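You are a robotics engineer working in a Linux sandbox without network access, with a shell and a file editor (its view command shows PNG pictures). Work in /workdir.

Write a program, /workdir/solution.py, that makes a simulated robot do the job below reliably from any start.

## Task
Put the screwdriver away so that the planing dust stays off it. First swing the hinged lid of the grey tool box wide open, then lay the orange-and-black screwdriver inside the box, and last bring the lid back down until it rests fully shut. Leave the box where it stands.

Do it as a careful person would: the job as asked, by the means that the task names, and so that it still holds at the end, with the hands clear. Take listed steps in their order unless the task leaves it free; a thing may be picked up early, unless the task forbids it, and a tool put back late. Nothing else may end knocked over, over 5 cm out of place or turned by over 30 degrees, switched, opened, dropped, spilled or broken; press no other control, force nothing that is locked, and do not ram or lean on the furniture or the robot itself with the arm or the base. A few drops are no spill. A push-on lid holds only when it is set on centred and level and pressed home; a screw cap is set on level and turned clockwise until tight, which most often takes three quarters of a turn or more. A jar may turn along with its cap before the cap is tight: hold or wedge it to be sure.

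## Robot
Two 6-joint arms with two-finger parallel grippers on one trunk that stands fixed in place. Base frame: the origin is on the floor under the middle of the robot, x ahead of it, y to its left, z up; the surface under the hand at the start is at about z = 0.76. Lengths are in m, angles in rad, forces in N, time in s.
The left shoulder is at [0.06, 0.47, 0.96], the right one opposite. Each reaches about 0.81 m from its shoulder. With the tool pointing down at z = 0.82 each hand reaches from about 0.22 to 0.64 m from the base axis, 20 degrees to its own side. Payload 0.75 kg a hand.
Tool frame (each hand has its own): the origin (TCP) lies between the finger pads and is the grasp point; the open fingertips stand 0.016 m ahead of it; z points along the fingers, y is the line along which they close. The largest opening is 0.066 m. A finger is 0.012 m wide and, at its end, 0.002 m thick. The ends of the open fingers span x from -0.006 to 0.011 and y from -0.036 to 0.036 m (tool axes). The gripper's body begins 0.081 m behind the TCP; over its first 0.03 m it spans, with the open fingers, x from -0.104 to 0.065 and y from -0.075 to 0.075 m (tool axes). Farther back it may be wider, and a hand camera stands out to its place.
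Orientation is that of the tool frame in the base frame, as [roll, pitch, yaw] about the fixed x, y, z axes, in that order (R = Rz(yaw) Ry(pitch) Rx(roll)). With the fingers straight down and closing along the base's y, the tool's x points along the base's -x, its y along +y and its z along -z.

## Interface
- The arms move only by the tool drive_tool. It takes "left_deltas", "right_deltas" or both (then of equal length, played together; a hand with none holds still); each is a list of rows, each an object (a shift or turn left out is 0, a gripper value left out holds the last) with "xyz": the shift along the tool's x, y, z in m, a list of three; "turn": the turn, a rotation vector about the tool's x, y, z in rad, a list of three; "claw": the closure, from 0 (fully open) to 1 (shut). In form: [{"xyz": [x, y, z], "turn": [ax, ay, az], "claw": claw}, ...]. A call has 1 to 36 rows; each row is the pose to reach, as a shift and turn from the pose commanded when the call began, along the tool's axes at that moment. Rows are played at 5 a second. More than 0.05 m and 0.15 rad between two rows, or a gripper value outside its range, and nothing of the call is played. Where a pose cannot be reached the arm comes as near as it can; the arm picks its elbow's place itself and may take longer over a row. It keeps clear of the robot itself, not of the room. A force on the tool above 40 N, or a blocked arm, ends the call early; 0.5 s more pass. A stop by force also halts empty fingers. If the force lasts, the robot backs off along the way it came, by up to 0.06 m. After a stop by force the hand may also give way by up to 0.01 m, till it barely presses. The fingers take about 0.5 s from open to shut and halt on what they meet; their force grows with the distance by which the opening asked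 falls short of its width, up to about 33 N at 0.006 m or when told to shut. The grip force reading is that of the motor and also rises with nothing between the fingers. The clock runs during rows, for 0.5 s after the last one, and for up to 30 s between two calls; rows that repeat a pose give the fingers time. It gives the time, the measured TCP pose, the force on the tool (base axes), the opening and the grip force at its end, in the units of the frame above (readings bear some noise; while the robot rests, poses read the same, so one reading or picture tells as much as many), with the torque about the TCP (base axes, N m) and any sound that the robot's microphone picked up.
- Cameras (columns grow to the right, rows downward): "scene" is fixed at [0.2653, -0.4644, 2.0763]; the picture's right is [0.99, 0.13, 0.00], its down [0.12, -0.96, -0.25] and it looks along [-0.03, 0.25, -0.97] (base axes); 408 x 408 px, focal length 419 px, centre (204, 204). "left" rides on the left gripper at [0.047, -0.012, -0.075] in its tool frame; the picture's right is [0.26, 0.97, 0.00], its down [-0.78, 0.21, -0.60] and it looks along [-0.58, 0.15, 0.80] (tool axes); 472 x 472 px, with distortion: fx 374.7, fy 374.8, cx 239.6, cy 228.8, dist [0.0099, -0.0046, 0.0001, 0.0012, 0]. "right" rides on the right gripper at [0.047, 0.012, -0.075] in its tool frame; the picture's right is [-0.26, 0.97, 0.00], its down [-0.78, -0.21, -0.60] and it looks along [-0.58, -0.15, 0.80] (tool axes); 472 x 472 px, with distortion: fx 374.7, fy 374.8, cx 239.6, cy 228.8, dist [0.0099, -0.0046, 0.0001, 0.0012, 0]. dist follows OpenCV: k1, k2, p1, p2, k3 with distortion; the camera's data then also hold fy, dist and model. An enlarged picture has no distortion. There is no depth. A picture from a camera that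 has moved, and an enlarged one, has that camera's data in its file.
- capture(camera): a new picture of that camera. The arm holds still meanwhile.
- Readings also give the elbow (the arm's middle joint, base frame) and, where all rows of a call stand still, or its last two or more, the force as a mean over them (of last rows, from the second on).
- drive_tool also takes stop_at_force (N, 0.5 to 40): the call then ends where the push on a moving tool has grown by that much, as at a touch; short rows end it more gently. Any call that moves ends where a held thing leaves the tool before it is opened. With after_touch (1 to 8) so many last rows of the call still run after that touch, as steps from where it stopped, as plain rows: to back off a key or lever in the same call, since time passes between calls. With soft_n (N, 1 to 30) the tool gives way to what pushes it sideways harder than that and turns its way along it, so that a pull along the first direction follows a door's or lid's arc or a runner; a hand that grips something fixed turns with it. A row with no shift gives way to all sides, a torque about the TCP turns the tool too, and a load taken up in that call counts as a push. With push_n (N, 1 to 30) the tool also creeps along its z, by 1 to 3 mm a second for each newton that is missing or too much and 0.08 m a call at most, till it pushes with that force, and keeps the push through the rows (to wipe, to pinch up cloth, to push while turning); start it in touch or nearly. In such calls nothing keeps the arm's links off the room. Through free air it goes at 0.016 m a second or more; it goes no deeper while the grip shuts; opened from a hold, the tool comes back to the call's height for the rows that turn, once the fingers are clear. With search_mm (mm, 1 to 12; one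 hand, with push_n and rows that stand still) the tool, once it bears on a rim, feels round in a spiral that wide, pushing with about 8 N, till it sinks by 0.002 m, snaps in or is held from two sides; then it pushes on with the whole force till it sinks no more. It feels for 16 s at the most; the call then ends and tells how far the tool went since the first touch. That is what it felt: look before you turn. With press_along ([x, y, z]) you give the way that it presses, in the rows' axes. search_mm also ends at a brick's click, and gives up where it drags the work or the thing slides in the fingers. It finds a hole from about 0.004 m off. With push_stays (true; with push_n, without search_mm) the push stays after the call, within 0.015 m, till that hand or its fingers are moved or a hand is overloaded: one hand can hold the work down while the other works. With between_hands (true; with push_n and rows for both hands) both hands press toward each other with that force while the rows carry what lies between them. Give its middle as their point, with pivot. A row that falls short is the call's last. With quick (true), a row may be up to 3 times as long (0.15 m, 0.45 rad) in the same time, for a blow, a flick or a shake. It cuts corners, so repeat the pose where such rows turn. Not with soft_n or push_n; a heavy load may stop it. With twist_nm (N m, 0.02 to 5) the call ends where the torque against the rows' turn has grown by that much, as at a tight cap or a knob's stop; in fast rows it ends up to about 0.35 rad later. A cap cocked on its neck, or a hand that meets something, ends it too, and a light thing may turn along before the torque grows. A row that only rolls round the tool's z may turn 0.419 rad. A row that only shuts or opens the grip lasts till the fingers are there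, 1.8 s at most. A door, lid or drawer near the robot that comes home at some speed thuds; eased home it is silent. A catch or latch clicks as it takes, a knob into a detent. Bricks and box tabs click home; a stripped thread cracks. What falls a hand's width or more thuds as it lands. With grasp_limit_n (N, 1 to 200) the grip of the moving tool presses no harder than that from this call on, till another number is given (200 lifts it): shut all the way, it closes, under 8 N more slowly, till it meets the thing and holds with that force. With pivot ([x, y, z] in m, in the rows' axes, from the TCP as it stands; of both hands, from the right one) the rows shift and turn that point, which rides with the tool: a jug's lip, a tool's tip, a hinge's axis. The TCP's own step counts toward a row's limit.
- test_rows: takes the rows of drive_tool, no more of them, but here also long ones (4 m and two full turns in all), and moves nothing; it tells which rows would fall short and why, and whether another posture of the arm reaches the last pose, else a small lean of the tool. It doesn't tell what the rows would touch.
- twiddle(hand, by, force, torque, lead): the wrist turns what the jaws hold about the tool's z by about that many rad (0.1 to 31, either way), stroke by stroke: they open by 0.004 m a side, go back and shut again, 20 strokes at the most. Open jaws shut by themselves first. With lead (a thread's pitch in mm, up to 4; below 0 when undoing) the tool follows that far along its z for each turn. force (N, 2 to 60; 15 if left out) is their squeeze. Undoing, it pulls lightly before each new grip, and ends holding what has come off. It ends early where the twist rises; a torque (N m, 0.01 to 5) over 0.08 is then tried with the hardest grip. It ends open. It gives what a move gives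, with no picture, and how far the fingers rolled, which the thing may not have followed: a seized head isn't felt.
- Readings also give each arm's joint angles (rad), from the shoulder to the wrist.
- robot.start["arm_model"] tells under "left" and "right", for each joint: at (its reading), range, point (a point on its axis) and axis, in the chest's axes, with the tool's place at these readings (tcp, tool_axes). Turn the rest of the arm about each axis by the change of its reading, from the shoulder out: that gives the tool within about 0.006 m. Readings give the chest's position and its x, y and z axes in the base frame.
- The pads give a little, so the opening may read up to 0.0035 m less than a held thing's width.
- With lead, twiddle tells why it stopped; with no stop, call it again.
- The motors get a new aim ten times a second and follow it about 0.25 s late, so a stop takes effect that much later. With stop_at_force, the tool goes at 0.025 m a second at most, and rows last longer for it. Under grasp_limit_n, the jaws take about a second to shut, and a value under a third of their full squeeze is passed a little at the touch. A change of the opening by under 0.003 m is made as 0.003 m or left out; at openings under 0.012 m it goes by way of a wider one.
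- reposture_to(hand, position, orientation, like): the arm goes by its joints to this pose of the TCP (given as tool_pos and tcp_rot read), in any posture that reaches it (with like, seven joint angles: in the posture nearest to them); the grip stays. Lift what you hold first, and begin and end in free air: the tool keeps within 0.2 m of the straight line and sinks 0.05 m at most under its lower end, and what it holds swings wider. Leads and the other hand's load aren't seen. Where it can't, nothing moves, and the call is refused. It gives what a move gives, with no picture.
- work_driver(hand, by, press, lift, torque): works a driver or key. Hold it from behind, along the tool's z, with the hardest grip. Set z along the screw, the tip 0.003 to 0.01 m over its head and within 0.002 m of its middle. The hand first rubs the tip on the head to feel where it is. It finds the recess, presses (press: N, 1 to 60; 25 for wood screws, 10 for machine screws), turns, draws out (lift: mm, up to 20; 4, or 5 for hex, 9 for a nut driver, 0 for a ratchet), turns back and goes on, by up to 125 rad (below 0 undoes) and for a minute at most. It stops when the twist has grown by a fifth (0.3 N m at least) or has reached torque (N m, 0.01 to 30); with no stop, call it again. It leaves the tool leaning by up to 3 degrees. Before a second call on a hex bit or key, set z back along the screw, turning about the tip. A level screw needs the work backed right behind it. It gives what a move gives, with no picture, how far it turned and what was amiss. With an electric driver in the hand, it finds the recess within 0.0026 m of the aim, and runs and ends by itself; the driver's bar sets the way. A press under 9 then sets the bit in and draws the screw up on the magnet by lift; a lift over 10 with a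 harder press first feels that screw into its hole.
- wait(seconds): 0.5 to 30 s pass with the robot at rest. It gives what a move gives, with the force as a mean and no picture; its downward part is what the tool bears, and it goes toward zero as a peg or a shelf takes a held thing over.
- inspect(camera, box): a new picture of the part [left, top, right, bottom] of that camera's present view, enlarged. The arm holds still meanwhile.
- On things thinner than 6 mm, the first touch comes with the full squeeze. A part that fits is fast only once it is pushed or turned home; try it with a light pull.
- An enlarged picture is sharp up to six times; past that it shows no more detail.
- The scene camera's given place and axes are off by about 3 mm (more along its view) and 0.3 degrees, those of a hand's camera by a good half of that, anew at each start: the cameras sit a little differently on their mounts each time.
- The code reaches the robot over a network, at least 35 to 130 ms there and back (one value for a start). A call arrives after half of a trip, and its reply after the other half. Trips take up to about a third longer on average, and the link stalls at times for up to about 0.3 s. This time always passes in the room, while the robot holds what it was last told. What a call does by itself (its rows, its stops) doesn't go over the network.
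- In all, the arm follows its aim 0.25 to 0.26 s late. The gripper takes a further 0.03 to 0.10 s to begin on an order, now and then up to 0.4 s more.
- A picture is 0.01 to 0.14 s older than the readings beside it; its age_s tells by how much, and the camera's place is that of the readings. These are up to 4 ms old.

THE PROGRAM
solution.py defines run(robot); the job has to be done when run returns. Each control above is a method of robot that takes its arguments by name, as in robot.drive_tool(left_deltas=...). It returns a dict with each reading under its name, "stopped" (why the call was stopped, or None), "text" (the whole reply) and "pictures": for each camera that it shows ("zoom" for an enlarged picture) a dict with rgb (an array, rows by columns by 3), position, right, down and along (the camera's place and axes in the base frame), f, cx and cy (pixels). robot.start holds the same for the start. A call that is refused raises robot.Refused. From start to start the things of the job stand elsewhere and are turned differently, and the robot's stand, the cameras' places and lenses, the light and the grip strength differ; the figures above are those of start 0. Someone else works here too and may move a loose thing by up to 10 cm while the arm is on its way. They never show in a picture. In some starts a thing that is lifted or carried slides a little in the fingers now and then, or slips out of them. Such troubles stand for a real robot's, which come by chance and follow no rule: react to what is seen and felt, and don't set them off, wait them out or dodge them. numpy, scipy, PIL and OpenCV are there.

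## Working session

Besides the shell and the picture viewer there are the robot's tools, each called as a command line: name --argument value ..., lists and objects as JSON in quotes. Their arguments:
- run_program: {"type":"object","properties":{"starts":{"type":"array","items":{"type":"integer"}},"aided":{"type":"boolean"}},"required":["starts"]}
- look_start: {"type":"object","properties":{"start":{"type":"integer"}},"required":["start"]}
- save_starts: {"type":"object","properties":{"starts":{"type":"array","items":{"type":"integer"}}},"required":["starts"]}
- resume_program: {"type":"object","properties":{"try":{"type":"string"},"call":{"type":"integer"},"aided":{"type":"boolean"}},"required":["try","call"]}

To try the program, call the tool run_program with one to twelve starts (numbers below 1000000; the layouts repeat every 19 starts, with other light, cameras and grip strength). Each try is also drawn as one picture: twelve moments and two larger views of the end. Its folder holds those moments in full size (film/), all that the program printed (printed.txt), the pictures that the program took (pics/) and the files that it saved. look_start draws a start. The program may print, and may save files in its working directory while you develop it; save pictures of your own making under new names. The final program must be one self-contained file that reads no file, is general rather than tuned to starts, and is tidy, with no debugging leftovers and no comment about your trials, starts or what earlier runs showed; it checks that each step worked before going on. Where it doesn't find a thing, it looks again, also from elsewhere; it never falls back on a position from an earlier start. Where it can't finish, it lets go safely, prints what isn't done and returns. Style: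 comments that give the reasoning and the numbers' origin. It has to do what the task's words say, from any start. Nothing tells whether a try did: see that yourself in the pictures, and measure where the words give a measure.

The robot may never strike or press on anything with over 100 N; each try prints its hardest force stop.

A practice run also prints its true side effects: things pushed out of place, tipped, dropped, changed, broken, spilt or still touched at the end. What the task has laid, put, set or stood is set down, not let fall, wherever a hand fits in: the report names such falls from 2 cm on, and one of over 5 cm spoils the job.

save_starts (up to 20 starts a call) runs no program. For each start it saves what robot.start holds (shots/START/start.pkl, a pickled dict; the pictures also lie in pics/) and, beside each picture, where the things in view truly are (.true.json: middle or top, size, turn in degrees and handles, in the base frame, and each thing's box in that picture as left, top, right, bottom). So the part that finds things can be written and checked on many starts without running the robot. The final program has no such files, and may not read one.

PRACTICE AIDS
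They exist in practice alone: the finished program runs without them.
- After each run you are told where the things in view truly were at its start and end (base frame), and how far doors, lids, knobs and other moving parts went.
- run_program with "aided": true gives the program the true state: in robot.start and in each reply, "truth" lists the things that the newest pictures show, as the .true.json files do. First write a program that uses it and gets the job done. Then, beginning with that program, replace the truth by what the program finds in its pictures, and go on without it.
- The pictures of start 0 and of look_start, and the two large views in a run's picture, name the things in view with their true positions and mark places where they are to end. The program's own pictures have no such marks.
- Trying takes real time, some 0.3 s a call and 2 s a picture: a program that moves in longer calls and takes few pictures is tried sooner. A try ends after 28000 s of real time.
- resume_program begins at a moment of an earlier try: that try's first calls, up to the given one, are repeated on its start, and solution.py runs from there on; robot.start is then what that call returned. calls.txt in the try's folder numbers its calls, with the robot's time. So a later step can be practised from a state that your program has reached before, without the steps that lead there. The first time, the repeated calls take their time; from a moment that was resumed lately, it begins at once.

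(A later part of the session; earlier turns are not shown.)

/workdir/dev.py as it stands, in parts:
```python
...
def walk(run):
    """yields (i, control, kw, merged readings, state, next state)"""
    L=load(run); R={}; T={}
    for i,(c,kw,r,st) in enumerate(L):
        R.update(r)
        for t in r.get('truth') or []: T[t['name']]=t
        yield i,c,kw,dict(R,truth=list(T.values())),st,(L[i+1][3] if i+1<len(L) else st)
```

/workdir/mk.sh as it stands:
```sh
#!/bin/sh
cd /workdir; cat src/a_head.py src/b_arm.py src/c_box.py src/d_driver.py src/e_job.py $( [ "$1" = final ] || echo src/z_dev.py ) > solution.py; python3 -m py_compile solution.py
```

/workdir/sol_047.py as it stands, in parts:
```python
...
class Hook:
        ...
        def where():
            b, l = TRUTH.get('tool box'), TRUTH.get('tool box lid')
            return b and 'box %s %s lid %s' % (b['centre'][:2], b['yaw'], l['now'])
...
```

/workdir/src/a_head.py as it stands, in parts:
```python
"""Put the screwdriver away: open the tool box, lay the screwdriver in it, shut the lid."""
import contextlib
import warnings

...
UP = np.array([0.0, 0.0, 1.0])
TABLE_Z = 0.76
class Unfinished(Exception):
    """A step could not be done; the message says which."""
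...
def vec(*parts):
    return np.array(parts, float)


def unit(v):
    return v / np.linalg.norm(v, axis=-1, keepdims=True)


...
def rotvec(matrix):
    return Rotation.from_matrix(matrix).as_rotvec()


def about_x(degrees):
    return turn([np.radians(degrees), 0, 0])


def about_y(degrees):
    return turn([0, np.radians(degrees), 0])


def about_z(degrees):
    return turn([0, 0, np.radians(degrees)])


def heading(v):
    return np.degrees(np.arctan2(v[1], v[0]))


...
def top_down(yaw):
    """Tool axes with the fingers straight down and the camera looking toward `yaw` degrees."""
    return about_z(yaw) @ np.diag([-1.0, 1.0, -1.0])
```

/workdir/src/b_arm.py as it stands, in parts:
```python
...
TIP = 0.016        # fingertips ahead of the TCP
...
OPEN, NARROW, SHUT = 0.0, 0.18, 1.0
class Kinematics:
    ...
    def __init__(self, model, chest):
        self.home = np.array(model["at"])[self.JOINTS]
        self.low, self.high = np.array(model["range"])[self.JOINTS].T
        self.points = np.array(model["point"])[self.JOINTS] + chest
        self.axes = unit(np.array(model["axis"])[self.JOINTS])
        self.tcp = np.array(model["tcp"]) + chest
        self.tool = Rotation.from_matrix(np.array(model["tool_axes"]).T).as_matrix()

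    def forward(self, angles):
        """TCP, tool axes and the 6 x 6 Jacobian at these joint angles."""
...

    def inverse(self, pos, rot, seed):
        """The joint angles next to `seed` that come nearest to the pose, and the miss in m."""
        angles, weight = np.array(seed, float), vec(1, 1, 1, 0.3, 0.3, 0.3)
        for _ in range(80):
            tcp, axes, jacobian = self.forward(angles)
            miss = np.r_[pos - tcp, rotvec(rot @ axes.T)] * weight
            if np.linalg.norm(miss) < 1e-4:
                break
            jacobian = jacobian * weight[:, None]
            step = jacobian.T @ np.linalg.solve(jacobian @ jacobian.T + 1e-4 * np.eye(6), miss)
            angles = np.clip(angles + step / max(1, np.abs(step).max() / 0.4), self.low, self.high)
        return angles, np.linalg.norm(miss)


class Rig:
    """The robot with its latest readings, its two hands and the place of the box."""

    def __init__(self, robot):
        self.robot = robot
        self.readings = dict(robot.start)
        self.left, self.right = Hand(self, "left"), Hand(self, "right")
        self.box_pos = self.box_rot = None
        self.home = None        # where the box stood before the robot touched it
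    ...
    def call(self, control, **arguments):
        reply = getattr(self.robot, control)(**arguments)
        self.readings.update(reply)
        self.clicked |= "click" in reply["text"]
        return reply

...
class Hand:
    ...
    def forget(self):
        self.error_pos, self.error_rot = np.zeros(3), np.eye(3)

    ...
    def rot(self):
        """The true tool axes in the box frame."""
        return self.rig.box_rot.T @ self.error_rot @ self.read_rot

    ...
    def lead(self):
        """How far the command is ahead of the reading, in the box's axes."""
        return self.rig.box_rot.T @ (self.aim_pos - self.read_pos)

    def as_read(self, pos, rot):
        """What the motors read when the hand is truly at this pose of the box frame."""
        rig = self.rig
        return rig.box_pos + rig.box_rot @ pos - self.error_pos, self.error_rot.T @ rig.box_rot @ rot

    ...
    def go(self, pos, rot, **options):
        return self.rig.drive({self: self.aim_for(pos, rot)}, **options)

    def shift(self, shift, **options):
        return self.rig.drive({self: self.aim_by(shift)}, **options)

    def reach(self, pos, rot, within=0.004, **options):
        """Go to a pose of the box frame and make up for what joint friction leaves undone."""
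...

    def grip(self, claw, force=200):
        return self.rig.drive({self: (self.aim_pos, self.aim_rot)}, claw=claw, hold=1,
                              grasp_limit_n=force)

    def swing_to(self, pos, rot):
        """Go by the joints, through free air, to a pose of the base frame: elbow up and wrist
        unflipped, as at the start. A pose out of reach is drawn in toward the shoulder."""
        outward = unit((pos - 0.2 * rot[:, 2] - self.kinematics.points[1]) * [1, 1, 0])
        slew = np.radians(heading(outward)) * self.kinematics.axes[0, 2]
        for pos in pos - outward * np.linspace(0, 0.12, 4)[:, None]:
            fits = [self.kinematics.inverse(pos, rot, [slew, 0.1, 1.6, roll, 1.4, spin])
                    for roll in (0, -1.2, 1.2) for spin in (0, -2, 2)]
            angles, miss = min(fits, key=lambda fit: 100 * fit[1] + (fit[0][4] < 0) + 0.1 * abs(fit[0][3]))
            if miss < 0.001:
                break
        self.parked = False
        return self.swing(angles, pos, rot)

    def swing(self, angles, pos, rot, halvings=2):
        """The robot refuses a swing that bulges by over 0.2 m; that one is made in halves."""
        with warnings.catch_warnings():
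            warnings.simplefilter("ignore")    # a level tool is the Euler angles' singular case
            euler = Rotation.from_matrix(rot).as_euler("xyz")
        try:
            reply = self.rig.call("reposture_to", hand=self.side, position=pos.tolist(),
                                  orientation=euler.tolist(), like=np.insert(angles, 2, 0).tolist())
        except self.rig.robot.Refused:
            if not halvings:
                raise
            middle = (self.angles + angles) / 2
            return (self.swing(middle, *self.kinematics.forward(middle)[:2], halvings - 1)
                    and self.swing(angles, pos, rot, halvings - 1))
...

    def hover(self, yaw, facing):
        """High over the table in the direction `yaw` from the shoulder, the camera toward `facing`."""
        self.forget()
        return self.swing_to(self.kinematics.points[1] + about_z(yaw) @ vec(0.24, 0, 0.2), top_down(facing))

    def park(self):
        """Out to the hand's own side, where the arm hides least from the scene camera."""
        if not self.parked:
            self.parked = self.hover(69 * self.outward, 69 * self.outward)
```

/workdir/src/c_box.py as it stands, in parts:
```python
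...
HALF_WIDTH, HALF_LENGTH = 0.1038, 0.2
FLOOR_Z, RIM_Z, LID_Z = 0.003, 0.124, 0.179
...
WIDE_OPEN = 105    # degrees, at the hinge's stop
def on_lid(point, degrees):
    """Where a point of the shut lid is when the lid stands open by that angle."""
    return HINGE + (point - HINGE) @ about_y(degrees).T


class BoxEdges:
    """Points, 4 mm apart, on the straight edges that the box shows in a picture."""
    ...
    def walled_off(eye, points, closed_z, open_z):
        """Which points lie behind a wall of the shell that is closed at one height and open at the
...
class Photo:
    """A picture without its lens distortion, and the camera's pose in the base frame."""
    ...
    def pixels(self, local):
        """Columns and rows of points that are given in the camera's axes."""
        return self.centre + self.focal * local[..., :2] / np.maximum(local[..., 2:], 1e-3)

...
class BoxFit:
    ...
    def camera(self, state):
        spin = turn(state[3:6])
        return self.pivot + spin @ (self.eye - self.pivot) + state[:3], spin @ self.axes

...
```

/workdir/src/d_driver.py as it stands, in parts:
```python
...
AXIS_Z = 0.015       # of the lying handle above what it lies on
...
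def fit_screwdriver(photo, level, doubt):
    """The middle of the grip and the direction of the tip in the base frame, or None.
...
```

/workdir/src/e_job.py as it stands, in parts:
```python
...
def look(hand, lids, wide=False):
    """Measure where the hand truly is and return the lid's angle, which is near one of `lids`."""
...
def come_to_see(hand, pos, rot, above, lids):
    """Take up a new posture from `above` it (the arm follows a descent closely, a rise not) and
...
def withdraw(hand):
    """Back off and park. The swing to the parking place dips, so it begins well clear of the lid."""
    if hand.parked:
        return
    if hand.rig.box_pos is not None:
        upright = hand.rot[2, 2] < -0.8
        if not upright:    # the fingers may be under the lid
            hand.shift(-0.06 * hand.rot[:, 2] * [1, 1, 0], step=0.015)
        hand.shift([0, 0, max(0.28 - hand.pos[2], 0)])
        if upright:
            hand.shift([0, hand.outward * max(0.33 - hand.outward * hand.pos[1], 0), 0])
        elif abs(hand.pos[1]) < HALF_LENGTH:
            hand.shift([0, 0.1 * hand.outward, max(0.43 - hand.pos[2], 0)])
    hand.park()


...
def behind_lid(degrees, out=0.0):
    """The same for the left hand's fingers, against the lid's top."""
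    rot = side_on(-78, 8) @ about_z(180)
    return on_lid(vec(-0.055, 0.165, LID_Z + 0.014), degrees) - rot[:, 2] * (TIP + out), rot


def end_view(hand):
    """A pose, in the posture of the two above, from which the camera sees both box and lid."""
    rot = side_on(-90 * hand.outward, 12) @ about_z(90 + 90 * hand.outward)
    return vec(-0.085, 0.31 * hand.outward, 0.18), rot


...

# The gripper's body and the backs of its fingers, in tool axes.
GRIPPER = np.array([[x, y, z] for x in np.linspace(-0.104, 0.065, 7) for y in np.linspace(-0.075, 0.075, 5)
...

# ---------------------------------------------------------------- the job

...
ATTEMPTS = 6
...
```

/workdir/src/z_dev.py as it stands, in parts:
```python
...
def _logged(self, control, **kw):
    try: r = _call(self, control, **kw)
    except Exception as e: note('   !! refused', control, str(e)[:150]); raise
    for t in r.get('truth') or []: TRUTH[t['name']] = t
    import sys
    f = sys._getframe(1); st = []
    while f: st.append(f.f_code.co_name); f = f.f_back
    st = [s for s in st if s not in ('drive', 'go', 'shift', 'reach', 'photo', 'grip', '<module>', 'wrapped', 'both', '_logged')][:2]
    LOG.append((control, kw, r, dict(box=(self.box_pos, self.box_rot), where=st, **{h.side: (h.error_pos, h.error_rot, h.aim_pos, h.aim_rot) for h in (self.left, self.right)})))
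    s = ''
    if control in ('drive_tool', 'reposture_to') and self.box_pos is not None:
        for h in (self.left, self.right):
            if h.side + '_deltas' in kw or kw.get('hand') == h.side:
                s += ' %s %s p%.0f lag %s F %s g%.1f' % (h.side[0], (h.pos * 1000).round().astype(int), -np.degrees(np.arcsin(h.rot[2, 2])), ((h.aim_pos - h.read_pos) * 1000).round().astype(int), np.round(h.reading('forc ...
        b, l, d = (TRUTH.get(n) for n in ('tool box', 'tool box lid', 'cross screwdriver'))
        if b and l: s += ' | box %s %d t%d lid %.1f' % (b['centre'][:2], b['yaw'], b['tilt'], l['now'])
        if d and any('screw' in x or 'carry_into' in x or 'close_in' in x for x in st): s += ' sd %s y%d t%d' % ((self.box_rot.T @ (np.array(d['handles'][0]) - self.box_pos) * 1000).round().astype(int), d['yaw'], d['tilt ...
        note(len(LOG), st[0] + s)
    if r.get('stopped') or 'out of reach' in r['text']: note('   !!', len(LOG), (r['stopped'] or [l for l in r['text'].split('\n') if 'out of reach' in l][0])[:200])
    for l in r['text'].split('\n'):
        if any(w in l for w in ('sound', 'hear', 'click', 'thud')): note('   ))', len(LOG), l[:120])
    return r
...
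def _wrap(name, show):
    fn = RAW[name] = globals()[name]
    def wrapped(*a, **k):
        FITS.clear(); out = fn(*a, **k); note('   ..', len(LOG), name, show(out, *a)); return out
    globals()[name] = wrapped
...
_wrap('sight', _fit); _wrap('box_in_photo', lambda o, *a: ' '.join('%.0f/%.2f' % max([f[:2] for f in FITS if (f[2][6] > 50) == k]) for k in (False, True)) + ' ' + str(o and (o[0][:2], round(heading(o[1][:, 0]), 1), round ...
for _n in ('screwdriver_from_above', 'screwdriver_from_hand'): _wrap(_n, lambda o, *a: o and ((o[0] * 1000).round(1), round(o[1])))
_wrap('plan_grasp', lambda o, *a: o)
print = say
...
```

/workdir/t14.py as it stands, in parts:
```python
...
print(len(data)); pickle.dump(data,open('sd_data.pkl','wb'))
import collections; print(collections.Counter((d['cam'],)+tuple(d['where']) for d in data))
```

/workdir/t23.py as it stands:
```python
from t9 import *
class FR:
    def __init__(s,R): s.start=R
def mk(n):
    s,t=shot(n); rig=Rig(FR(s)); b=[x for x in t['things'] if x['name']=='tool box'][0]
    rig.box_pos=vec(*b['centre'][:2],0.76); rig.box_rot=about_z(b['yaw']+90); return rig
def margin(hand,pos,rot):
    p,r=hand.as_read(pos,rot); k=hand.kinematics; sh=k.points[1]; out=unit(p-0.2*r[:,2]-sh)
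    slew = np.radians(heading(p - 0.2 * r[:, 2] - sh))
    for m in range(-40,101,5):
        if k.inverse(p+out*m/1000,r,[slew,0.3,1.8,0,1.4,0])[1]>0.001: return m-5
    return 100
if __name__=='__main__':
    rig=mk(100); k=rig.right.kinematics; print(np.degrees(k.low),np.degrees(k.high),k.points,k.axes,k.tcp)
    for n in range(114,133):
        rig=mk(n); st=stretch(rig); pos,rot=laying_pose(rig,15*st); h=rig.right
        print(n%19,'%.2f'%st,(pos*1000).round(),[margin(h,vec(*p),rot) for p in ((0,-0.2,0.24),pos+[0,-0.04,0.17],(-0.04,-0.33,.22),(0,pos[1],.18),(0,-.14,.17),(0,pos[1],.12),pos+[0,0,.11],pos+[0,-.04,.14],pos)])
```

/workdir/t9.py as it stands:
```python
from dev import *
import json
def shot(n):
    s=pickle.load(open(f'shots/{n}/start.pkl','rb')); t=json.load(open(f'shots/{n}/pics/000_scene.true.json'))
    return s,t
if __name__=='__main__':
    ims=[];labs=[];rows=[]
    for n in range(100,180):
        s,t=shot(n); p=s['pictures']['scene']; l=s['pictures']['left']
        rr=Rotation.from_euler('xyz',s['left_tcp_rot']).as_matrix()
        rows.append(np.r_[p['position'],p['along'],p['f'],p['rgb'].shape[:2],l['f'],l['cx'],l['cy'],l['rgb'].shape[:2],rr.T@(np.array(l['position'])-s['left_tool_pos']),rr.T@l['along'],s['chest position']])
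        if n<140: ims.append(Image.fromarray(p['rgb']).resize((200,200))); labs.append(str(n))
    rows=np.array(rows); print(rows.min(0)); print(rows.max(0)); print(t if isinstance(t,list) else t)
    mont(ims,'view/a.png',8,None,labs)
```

```bash
cd /workdir && cat > t26.py <<'E'
from t23 import *
def sol(hand,pos,rot):
    k=hand.kinematics; outward = unit((pos - 0.2 * rot[:, 2] - k.points[1]) * [1, 1, 0]); slew=np.radians(heading(outward))
    fits = [k.inverse(pos, rot, [slew, 0.1, 1.6, roll, 1.4, spin]) for roll in (0, -1.2, 1.2) for spin in (0, -2, 2)]
    return min(fits, key=lambda fit: 100 * fit[1] + (fit[0][4] < 0) + 0.1 * abs(fit[0][3]))
if __name__=='__main__':
  for i,c,kw,R,st,nx in walk('060_start148'):
    if c=='reposture_to' and kw['hand']=='left' and i<225: print(i,np.array(kw['position']),np.degrees(kw['like']).round(),np.degrees(R['left_joint angles']).round())
  rig=mk(129); h=rig.left
  for dy in (0,0.007,0.014,0.03,0.05):
    rig.box_pos=vec(0.325,0.171+dy,0.76); pos,rot=end_view(h)
    print(dy,[ (np.degrees(a).round().astype(int).tolist(),round(m*1000,1)) for a,m in (sol(h,*h.as_read(p,r)) for p,r in ((pos+[0,.03,.13],rot),(pos,rot),behind_lid(115,0.1),behind_lid(62,0.1)))])
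E
python3 t26.py
```

```text
1 [0.146 0.694 1.16 ] [-69. -19.   0.  91.  -0. 109.  -0.] [-69. -18.   0.  91.   0. 109.   0.]
7 [0.136 0.188 1.094] [112.   0.   0. 119. -71. 110.  34.] [112.   0.   0. 119. -70. 110.  34.]
74 [0.146 0.694 1.16 ] [-69. -19.   0.  91.  -0. 109.  -0.] [-69. -18.   0.  91.  -0. 109.   0.]
75 [0.209 0.505 1.07 ] [-60. -10.   0. 131.  43. 126. -53.] [-60. -10.   0. 130.  43. 125. -52.]
100 [0.146 0.694 1.16 ] [-69. -19.   0.  91.  -0. 109.  -0.] [-69. -18.   0.  91.   0. 109.  -0.]
102 [0.247 0.5   1.056] [ -9. -32.   0. 120.  -0.  92. -95.] [ -9. -31.   0. 120.   0.  92. -94.]
126 [0.146 0.694 1.16 ] [-69. -19.   0.  91.  -0. 109.  -0.] [-69. -20.   0.  92.  -0. 109.  -0.]
220 [0.17  0.548 1.078] [-66. -26.   0. 120.  23. 117. -25.] [-66. -25.   0. 120.  22. 117. -24.]
221 [0.169 0.478 1.062] [-64. -30.   0. 135.  34. 122. -37.] [-64. -29.   0. 135.  33. 121. -36.]
224 [0.146 0.694 1.16 ] [-69. -19.   0.  91.  -0. 109.  -0.] [-69. -19.   0.  91.   0. 109.  -0.]
0 [([-58, -9, 130, 44, 125, -52], np.float64(0.0)), ([-54, 9, 143, 40, 100, -72], np.float64(0.0)), ([-24, 27, 95, 79, 93, -33], np.float64(0.0)), ([-34, -1, 123, 74, 101, -35], np.float64(0.0))]
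0.007 [([-59, -8, 129, 44, 125, -53], np.float64(0.0)), ([-55, 10, 142, 39, 100, -72], np.float64(0.0)), ([-25, 27, 94, 78, 94, -32], np.float64(0.0)), ([-35, 0, 122, 73, 101, -35], np.float64(0.0))]
0.014 [([-60, -7, 127, 43, 126, -53], np.float64(0.0)), ([-56, 10, 141, 38, 101, -72], np.float64(0.0)), ([-26, 27, 93, 78, 94, -32], np.float64(0.0)), ([-36, 1, 121, 72, 102, -35], np.float64(0.0))]
0.03 [([-61, -4, 125, 42, 126, -54], np.float64(6.9)), ([-58, 12, 138, 36, 102, -72], np.float64(0.0)), ([-28, 29, 91, 77, 96, -32], np.float64(0.0)), ([-38, 2, 119, 71, 104, -35], np.float64(0.0))]
0.05 [([-63, -1, 121, 40, 126, -55], np.float64(15.8)), ([-60, 14, 134, 34, 104, -72], np.float64(0.0)), ([-30, 30, 89, 76, 98, -31], np.float64(0.0)), ([-41, 4, 116, 70, 107, -35], np.float64(0.0))]
```

```bash
cd /workdir && cp src/e_job.py e_job_060.py && python3 - <<'E'
def rep(a,b,cnt=1):
    global s
    assert s.count(a)==cnt,(a,s.count(a))
    s=s.replace(a,b)
p='src/b_arm.py'; s=open(p).read()
rep('''        self.low, self.high = np.array(model["range"])[self.JOINTS].T
''','''        # Planned poses keep off the stops by what the joints sag, and leave the elbow 10 mm of reach.
        low, high = np.array(model["range"])[self.JOINTS].T
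        self.low, self.high = low + np.radians([4, 4, 20, 4, 4, 5]), high - np.radians([4, 4, 4, 4, 4, 5])
''')
a=s.index('    def inverse'); b=s.index('class Rig')
s=s[:a]+'''    def inverse(self, pos, rot, seed):
        """The joint angles next to `seed` that come nearest to the pose, and the miss in m."""
        angles, weight = np.clip(seed, self.low, self.high), vec(1, 1, 1, 0.3, 0.3, 0.3)
        for _ in range(50):
            tcp, axes, jacobian = self.forward(angles)
            miss = np.r_[pos - tcp, rotvec(rot @ axes.T)] * weight
            jacobian = jacobian * weight[:, None]
            pull = jacobian.T @ miss
            jacobian *= np.where(pull < 0, angles > self.low, angles < self.high)
            step = jacobian.T @ np.linalg.solve(jacobian @ jacobian.T + 1e-4 * np.eye(6), miss)
            if np.abs(step).max() < 1e-4:
                break
            angles = np.clip(angles + step / max(1, np.abs(step).max() / 0.4), self.low, self.high)
        return angles, np.linalg.norm(miss)

    def slew(self, pos, rot):
        """The heading of the wrist, 0.2 m behind the TCP, from the shoulder, in rad."""
        return np.radians(heading(pos - 0.2 * rot[:, 2] - self.points[1]))


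'''+s[b:]
a=s.index('    def swing_to'); b=s.index('    def hover')
s=s[:a]+'''    def swing_to(self, pos, rot):
        """Go by the joints, through free air, as near as they allow to a pose of the base frame:
        elbow up and wrist unflipped, as at the start."""
        seeds = [[self.kinematics.slew(pos, rot), 0.1, 1.6, roll, 1.4, spin]
                 for roll in (0, -1.2, 1.2) for spin in (0, -2, 2)]
        angles, _ = min((self.kinematics.inverse(pos, rot, seed) for seed in seeds),
                        key=lambda fit: 20 * fit[1] + (fit[0][4] < 0) + 0.1 * abs(fit[0][3]))
        self.parked = False
        return self.swing(angles)

    def swing(self, angles, halvings=2):
        """The robot refuses a swing that bulges by over 0.2 m; that one is made in halves."""
        pos, rot, _ = self.kinematics.forward(angles)
        with warnings.catch_warnings():
            warnings.simplefilter("ignore")    # a level tool is the Euler angles' singular case
            euler = Rotation.from_matrix(rot).as_euler("xyz")
        try:
            reply = self.rig.call("reposture_to", hand=self.side, position=pos.tolist(),
                                  orientation=euler.tolist(), like=np.insert(angles, 2, 0).tolist())
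        except self.rig.robot.Refused:
            if not halvings:
                raise
            return self.swing((self.angles + angles) / 2, halvings - 1) and self.swing(angles, halvings - 1)
        self.aim_pos, self.aim_rot = (self.read_pos, self.read_rot) if reply["stopped"] else (pos, rot)
        return not reply["stopped"]

'''+s[b:]
rep('''    def grip(self''','''    def arrive(self, pos, rot, **options):
        """Go to a pose; False if the hand stopped further from it than it usually trails."""
        return self.go(pos, rot, **options) or (np.linalg.norm(self.pos - pos) < 0.03
                                                and np.linalg.norm(rotvec(self.rot.T @ rot)) < 0.15)

    def grip(self''')
open(p,'w').write(s)

p='src/a_head.py'; s=open(p).read()
rep('import contextlib\n','import collections\nimport contextlib\n')
open(p,'w').write(s)

p='src/e_job.py'; s=open(p).read()
rep("upright = hand.rot[2, 2] < -0.8","upright = hand.rot[2, 2] < -0.74    # steeper than any pose at the lid")
a=s.index('# The gripper\'s body and the backs'); b=s.index('# ---------------------------------------------------------------- the job')
s=s[:a]+'''# The handle's middle and the tip's heading in the box frame, and whether it lies in the box.
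Sighting = collections.namedtuple("Sighting", "middle yaw inside")
# The hand on the handle, in degrees: turned about the vertical, leaning toward the camera's side
# (the butt, when it is not turned) and rolled to the side.
Hold = collections.namedtuple("Hold", "twist lean roll")

# The gripper's body and the backs of its fingers, in tool axes.
GRIPPER = np.array([[x, y, z] for x in np.linspace(-0.104, 0.065, 7) for y in np.linspace(-0.075, 0.075, 5)
                    for z in (-0.081, -0.11, -0.14)]
                   + [[x, y, -0.04] for x in (-0.015, 0.015) for y in (-0.05, 0.05)])
PLATFORM_X, PLATFORM_Z = 0.18, 0.83    # the front edge of the robot's own platform, in the base frame
GRIP_DEPTH = 0.005    # the handle's axis beyond the TCP when the fingertips are 4 mm over the table
CARRY_Z = 0.22        # the shaft clears the rim even when it droops by 35 degrees
# From so far behind and above the handle, both orange parts show between the fingers.
LOOK_OFFSETS = vec(-0.1, 0, 0.2), vec(-0.05, 0, 0.11), vec(-0.04, 0, 0.055)


def over_box(point):
    """Within the outline of the box's foot, which is 7 mm smaller than its rim."""
    return abs(point[0]) < HALF_WIDTH - 0.007 and abs(point[1]) < HALF_LENGTH - 0.007


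def clearance(rig, pos, rot, inside):
    """How far the gripper stays from the table, the platform, the open lid and the box's walls."""
    points = pos + GRIPPER @ rot.T
    platform = ((rig.box_pos + points @ rig.box_rot.T)[:, ::2] - [PLATFORM_X, PLATFORM_Z]).max(1)
    lid = (np.abs(on_lid(points, -WIDE_OPEN) - [0, 0, 0.16]) - [HALF_WIDTH, HALF_LENGTH, 0.04]).max(1)
    aside = (np.abs(points[:, :2]) - [HALF_WIDTH, HALF_LENGTH]).max(1) * (-1 if inside else 1)
    return np.min([points[:, 2], platform, lid, np.maximum(aside, points[:, 2] - RIM_Z)])


def grasp_pose(seen, hold):
    rot = about_z(seen.yaw + hold.twist) @ about_x(hold.roll) @ about_y(-hold.lean) @ top_down(0)
    return seen.middle - GRIP_DEPTH * rot[:, 2], rot


def stretch(rig):
    """From 0 for a box near the right shoulder to 1 for one at the end of the arm's reach."""
    spot = rig.box_pos + rig.box_rot @ vec(0, -0.1, 0)
    return np.interp(np.linalg.norm((spot - rig.right.kinematics.points[1])[:2]), [0.52, 0.6], [0, 1])


def laying_pose(rig, lean=0):
    """The screwdriver along the box's floor, tip to the left. The gripper's body dips under the
    rim, so it goes in the middle of the box's width and keeps off the end wall. A far box is in
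    reach only with a lean of 15 degrees; the handle pivots in the jaws as it lands."""
    lean = np.clip(lean, 15 * stretch(rig), 18)
    room = 0.065 / np.cos(np.radians(lean)) + 0.1 * np.tan(np.radians(lean)) + 0.04 - 0.018 * stretch(rig)
    return grasp_pose(Sighting(vec(0, room - HALF_LENGTH, FLOOR_Z + AXIS_Z), 90, True), Hold(0, lean, 0))


def screwdriver_from_above(rig):
    """A sighting by the scene camera, or None. The orange parts are only a few pixels wide, so the
    table is searched in enlarged squares of half a metre."""
    photo = rig.photo("scene")
    for y in (-0.4, -0.1, -0.65, 0.2, 0.5):
        local = (rig.box_pos + [0, y, 0] - photo.pos) @ photo.rot
        half = min(0.25 * photo.focal[0] / local[2], min(photo.rgb.shape[:2]) / 2)
        middle = np.clip(photo.pixels(local), half, np.subtract(photo.rgb.shape[1::-1], half))
        square = np.r_[middle - half, middle + half].astype(int).tolist()
        zoom = Photo(rig.call("inspect", camera="scene", box=square)["pictures"]["zoom"])
        found = fit_screwdriver(zoom, TABLE_Z + AXIS_Z, 0.002)
        if found:
            middle = rig.box_rot.T @ (found[0] - rig.box_pos)
            return Sighting(middle, heading(rig.box_rot.T @ found[1]), over_box(middle))
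    return None


def screwdriver_from_hand(hand):
    """The same by a hand's camera, as that hand must go to meet it."""
    photo = hand.rig.photo(hand.side)
    doubt = 0.01 + 0.05 * hand.pos[2]    # the camera's tilt is uncertain, too
    found = fit_screwdriver(photo, TABLE_Z + AXIS_Z - hand.error_pos[2], doubt)
    if not found:
        return None
    to_box = hand.rig.box_rot.T @ hand.error_rot
    middle, eye = hand.pos + (np.array([found[0], photo.pos]) - hand.read_pos) @ to_box.T
    # From afar the place may be 5 cm off, but what has been seen does not lie behind a wall.
    hidden = BoxEdges.walled_off(eye, np.array([[*middle[:2], 2 * AXIS_Z]]), FLOOR_Z, RIM_Z)[0]
    return Sighting(middle, heading(to_box @ found[1]), over_box(middle) and not hidden)


def screwdriver_from_around(rig):
    """The same from several sides, for when the box or its lid hides it from the scene camera."""
    hand = rig.right
    for yaw, facing in ((-30, 70), (15, 15), (45, 45), (50, -45)):
        hand.hover(yaw, facing)
        hand.grip(OPEN)
        seen = screwdriver_from_hand(hand)
        if seen:
            return seen
    hand.park()
    return None


def wrist_angle(hand, pos, rot):
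    """The last joint's angle at this pose of the box frame, or None if the arm cannot take the pose
    or rise from it. With the fingers down it is the arm's heading less the camera's."""
    pos, rot = hand.as_read(pos, rot)
    slew = hand.kinematics.slew(pos, rot)
    angles = [slew, 0.5, 1.5, 0, 1.1, (slew - np.radians(heading(rot[:, 0]))) % (2 * np.pi) - np.pi]
    for height in (0.1, 0):
        angles, miss = hand.kinematics.inverse(pos + height * UP, rot, angles)
        if miss > 0.001:
            return None
    return angles[5]


def plan_hold(rig, seen, wrist=None):
    """The plainest hold that keeps the gripper off the box and is in the arm's reach, if need be
    within a quarter turn of the angle `wrist`. The last joint lacks 20 degrees of a full turn; a
    twist makes up for them, as the closing jaws turn the handle. Next to a wall, where a rolled
    hand lacks more, the handle can be taken from its other end."""
    def cost(hold):
        # 30 mm cover the hand's errors; a millimetre less counts as much as two degrees more.
        lack = max(0.03 - clearance(rig, *grasp_pose(seen, hold), seen.inside), 0)
        return np.linalg.norm([2000 * lack, hold.lean - best_lean, hold.roll]) + min(2 * abs(hold.twist), 45)

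    best_lean = 15 * stretch(rig)
    tilts = [(lean, roll) for lean in range(-27, 37, 3) for roll in range(-33, 34, 3) if np.hypot(lean, roll) < 40]
    twists = [0, -10, 10, -20, 20]
    if not seen.inside and cost(Hold(0, 0, 0)) > 30:
        twists.append(180)
    holds = [hold for twist in twists for hold in sorted((Hold(twist, *tilt) for tilt in tilts), key=cost)[:8]]
    for hold in sorted(holds, key=cost):
        angle = wrist_angle(rig.right, *grasp_pose(seen, hold))
        if angle is not None and (wrist is None or abs(angle - wrist) < np.pi / 2):
            return hold
    raise Unfinished("the hand cannot get at the screwdriver")


def viewpoint(rig, seen, hold, offset):
    """The pose for a look at the handle; nearer to it if the lid is in the way."""
    pos, rot = grasp_pose(seen, hold)
    axes = about_z(seen.yaw + hold.twist) @ about_x(hold.roll) @ about_y(-hold.lean / 2)
    for share in (1, 0.75, 0.5):
        view = pos + axes @ (offset * [share, 1, 1])
        if (rig.box_pos + rig.box_rot @ view)[0] < PLATFORM_X + 0.065:
            view[2] = max(view[2], PLATFORM_Z - TABLE_Z + TIP + 0.025)
        if clearance(rig, view, rot, seen.inside) > 0.02:
            break
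    return view, rot


def close_in(rig, seen):
    """Come down over the handle, looking again at each height, as someone may have moved it.
    Returns the last sighting and the hold for it."""
    hand = rig.right
    hand.forget()
    hold = plan_hold(rig, seen)
    pos, rot = grasp_pose(seen, hold)
    hand.swing_to(*hand.as_read(pos + [0, 0, 0.24], rot))
    for offset in LOOK_OFFSETS:
        last = offset is LOOK_OFFSETS[-1]
        for _ in range(3):
            view = viewpoint(rig, seen, hold, offset)
            if not last and clearance(rig, *view, seen.inside) < 0.005:
                break
            hand.go(*view, claw=OPEN)
            again = screwdriver_from_hand(hand)
            if not again and last:
                raise Unfinished("the screwdriver is not where it was seen")
            if not again:
                break
            moved = np.linalg.norm(again.middle - seen.middle)
            seen = again._replace(inside=seen.inside)
            hold = plan_hold(rig, seen, hand.angles[5])
            if moved < 0.02 + 0.1 * offset[2]:
                break
    return seen, hold


def touch_down(hand, way):
    """Go on by `way` at a time until the hand bears on something. Sticking joints hold it back, too,
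    but only while the command is still above it."""
    for _ in range(15):
        before = hand.pos
        if hand.lead[2] < -0.01 or not hand.shift(way, step=0.003):
            break
        if (hand.pos - before) @ way < way @ way / 2 and hand.lead[2] < -0.001:
            break


def move_jaws(hand, claw):
    """Fingertips that press on a surface jam as they move, so the command's lead is taken back."""
    for _ in range(3):
        hand.shift([0, 0, 0.003 + max(-hand.lead[2], 0)], step=0.005)
        if hand.grip(claw):
            break


def take_hold(hand, pos, rot):
    """Bring the jaws down on both sides of the handle until they touch the table, for the deepest
    hold, and shut them. At 54 mm they leave it 10 mm a side and keep off what lies next to it."""
    above = pos - 0.055 * rot[:, 2]
    hand.go(vec(*above[:2], max(above[2], hand.pos[2])), rot, claw=NARROW)
    hand.reach(above, rot)
    stance = 0.012 * abs(rot[2, 1])    # a rolled hand comes to stand on its lower finger
    for height in (0.03, 0.015, 0.002):
        if not hand.arrive(pos - (height + stance) * rot[:, 2], rot, step=0.006) or hand.lead[2] < -0.01:
            break
    else:
        touch_down(hand, 0.003 * rot[:, 2])
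    if hand.pos[2] > pos[2] + 0.011 + stance:
        raise Unfinished("the fingers did not get down beside the screwdriver")
    move_jaws(hand, SHUT)


def holds_handle(hand):
    return 0.018 < hand.gap < 0.042    # it is 24 to 34 mm thick


def lower(hand, pos, rot):
    """Lower the screwdriver until it bears on what is under it. True if that is near the pose; a
    handle that has slid in the jaws bears up to 2 cm early."""
    for height in (0.06, 0.03, 0.012):
        if hand.pos[2] > pos[2] + height and hand.lead[2] > -0.01:
            hand.go(pos + [0, 0, height], rot, step=0.012)
    touch_down(hand, -0.004 * UP)
    return hand.pos[2] < pos[2] + 0.028


def let_go(hand, pos, rot):
    move_jaws(hand, NARROW)
    hand.go(pos + [0, 0, 0.11], rot, step=0.015)


def take_from_wall(hand):
    """Set the screwdriver down 8 cm further from the box, where any hold has room."""
    core = vec(HALF_WIDTH - 0.04, HALF_LENGTH - 0.04, 1)
    pos, rot = hand.pos + 0.08 * unit(hand.pos - np.clip(hand.pos, -core, core)), hand.rot
    hand.go(pos + [0, 0, 0.03], rot, step=0.01)
    lower(hand, pos, rot)
    let_go(hand, pos, rot)


def carry_into_box(rig, pos, rot):
    """Turn beside the box, where the shaft sweeps clear of the lid and the robot, go in and set the
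    screwdriver down. A far box is in reach only low down, so the way in slopes."""
    hand = rig.right
    # The turn is counted by the joints, so that it goes the way that the wrist can follow.
    to_go = 90 + heading(rig.box_rot[:, 0]) - np.degrees(hand.angles[0] - hand.angles[5])
    to_go -= np.clip(to_go, -40, 40)
    route = [(hand.pos + [0, 0, height], hand.rot) for height in (0, 0.06, CARRY_Z - hand.pos[2])]
    route += [(vec(-0.04, -0.33, CARRY_Z), about_z(-angle) @ rot)
              for angle in np.linspace(to_go, 0, int(abs(to_go) / 120) + 2)]
    route += [(vec(0, pos[1] + y, z), rot) for y, z in ((-0.04, 0.175), (0, 0.13), (0, 0.11))]
    passed = 1
    while passed < len(route) and holds_handle(hand) and hand.arrive(*route[passed], step=0.02):
        passed += 1
    over_middle = passed == len(route) and np.linalg.norm((hand.pos - pos)[:2]) < 0.015
    if over_middle and holds_handle(hand) and lower(hand, pos, rot) and holds_handle(hand):
        let_go(hand, pos, rot)
        return
    trouble = "the hand did not get down into the box" if holds_handle(hand) else "the handle slipped"
    if hand.gap > 0.003:    # whatever the jaws still hold goes back the way it came
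        for waypoint in route[passed - 1:0:-1]:
            hand.go(*waypoint, step=0.02)
        lower(hand, *route[0])
        let_go(hand, *route[0])
    raise Unfinished(trouble)


def look_into_box(hand, pos, rot):
    """From behind the laying pose the camera sees most of the floor, and the rim around it."""
    hand.go(pos + rot @ vec(0.05, 0, -0.17), rot, claw=OPEN)
    look(hand, [WIDE_OPEN])
    seen = screwdriver_from_hand(hand)
    return seen if seen and seen.inside and seen.middle[2] < RIM_Z / 2 else None


def stow_screwdriver(rig, attempt):
    hand = rig.right
    # The handle will block the camera, so the hand's error over the box is measured beforehand.
    pos, rot = laying_pose(rig)
    come_to_see(hand, vec(0, -0.2, 0.24), rot, vec(-0.02, -0.13, 0.06), [WIDE_OPEN])
    seen = look_into_box(hand, pos, rot)
    error = hand.error_pos, hand.error_rot
    withdraw(hand)
    # After a failure the other camera has the first word.
    finders = (screwdriver_from_above, screwdriver_from_around)[::-1 if attempt % 2 else 1]
    seen = seen or finders[0](rig) or finders[1](rig)
    if not seen:
        raise Unfinished("the screwdriver was not found")
    # One that has fallen into the box is picked up and laid anew, while there are attempts to spare.
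    if seen.inside and (rig.laid or attempt >= ATTEMPTS - 2):
        if not rig.laid:
            print("The screwdriver fell into the box and could not be picked up again.")
        return
    seen, hold = close_in(rig, seen)
    take_hold(hand, *grasp_pose(seen, hold))
    if hold.twist == 180:
        take_from_wall(hand)
        raise Unfinished("the screwdriver first had to be taken away from the box's wall")
    hand.error_pos, hand.error_rot = error
    pos, rot = laying_pose(rig, hold.lean)
    carry_into_box(rig, pos, rot)
    rig.laid = True
    if not look_into_box(hand, pos, rot):
        raise Unfinished("the screwdriver was not seen to lie in the box")


'''+s[b:]
open(p,'w').write(s)
p='src/z_dev.py'; s=open(p).read()
rep("_wrap('plan_grasp', lambda o, *a: o)","_wrap('plan_hold', lambda o, *a: tuple(o))")
rep("round(o[1])))","round(o[1]), bool(o[2])))")
rep("'close_in' in x for x in st)","'close_in' in x or 'take_' in x for x in st)")
open(p,'w').write(s)
E
./mk.sh; cat > t24.py <<'E'
from t23 import *
import time
def tryplan(rig,seen):
    t0=time.time()
    try: hold=plan_hold(rig,seen)
    except Unfinished: return None,'NONE %.1fs'%(time.time()-t0)
    pose=grasp_pose(seen,hold)
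    return hold,'%s r%.0f q%.0f %.1fs'%(tuple(hold),1000*clearance(rig,*pose,seen.inside),np.degrees(wrist_angle(rig.right,*pose)),time.time()-t0)
for n in range(114,133):
    rig=mk(n); s,t=shot(n); d=[x for x in t['things'] if 'screw' in x['name']][0]
    seen=Sighting(rig.box_rot.T@(np.array(d['handles'][0])-rig.box_pos),d['yaw']-heading(rig.box_rot[:,0]),False)
    hold,txt=tryplan(rig,seen); print(n%19,txt,[round(1000*clearance(rig,*viewpoint(rig,seen,hold,o),False)) for o in LOOK_OFFSETS],end=' | ' if n%2 else '\n')
for n in (118,115,121):
  rig=mk(n); print()
  for y in (-0.215,-0.25):
    print(y,' | '.join('%d %s'%(yaw,tryplan(rig,Sighting(vec(-0.03,y,0.015),yaw,False))[1]) for yaw in (-135,-160,180,160,20,-20)))
E
python3 t24.py
```

```text
0 (0, 0, 0) r60 q125 0.2s [72, 118, 115]
1 (0, 0, 0) r60 q112 0.2s [107, 122, 115] | 2 (0, 3, 0) r59 q123 0.2s [30, 68, 63]
3 (0, -6, 3) r29 q68 0.2s [136, 52, 41] | 4 (0, 9, 0) r31 q140 0.2s [21, 21, 19]
5 (0, 0, 0) r60 q-126 0.2s [212, 141, 115] | 6 (0, 0, 0) r31 q86 0.2s [136, 46, 32]
7 (0, -12, -9) r26 q115 0.2s [54, 59, 47] | 8 (0, -3, 9) r20 q31 0.2s [132, 52, 39]
9 (0, 0, 0) r52 q125 0.2s [80, 57, 56] | 10 (-10, 15, -21) r25 q-170 0.2s [130, 82, 65]
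11 (0, 0, 0) r48 q-132 0.2s [107, 87, 71] | 12 (0, -9, -3) r27 q64 0.2s [127, 49, 52]
13 (0, 0, 0) r31 q-34 0.2s [177, 87, 45] | 14 (0, 0, 0) r60 q-73 0.2s [190, 141, 115]
15 (0, 3, 0) r27 q57 0.2s [132, 96, 80] | 16 (0, 6, -9) r29 q-145 0.2s [118, 95, 56]
17 (0, 0, -3) r34 q169 0.2s [22, 23, 24] | 18 (0, -3, -3) r29 q141 0.2s [24, 45, 36]

-0.215 -135 (0, -15, -33) r2 q138 0.3s | -160 (180, 21, 33) r1 q-50 0.2s | 180 (-20, 24, -30) r-2 q-169 0.2s | 160 (0, 24, -30) r-2 q-169 0.2s | 20 (0, 21, 33) r1 q-50 0.2s | -20 (0, -18, 33) r-0 q6 0.2s
-0.25 -135 (0, -18, -24) r15 q136 0.2s | -160 (180, 27, 24) r22 q-70 0.2s | 180 (-10, 24, -24) r20 q-167 0.2s | 160 (0, 27, -24) r22 q-164 0.2s | 20 (0, 27, 24) r22 q-70 0.2s | -20 (0, -9, 33) r22 q-2 0.2s

-0.215 -135 (0, -21, -33) r5 q113 0.2s | -160 (20, -21, -33) r4 q113 0.2s | 180 (180, 0, 33) r-2 q-27 0.2s | 160 (180, -21, 33) r1 q-9 0.2s | 20 (0, 21, 33) r1 q-71 0.2s | -20 (0, -21, 33) r1 q-9 0.2s
-0.25 -135 (0, -21, -24) r16 q112 0.2s | -160 (10, -18, -30) r20 q117 0.2s | 180 (180, 0, 30) r28 q-25 0.2s | 160 (-20, 27, -21) r21 q-166 0.3s | 20 (0, 18, 30) r23 q-64 0.2s | -20 (0, -15, 30) r22 q-10 0.2s

-0.215 -135 (0, -21, -33) r5 q105 0.2s | -160 (0, -21, -33) r1 q104 0.2s | 180 (10, -9, -33) r-3 q127 0.2s | 160 (180, -21, 33) r1 q-18 0.2s | 20 (0, 21, 33) r1 q-76 0.2s | -20 (0, -21, 33) r1 q-18 0.2s
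-0.25 -135 (0, -24, -24) r17 q96 0.2s | -160 (0, -15, -30) r22 q116 0.2s | 180 (0, 3, -30) r26 q146 0.2s | 160 (20, 3, -30) r26 q146 0.2s | 20 (0, 18, 30) r23 q-70 0.2s | -20 (0, -15, 30) r22 q-19 0.2s
```

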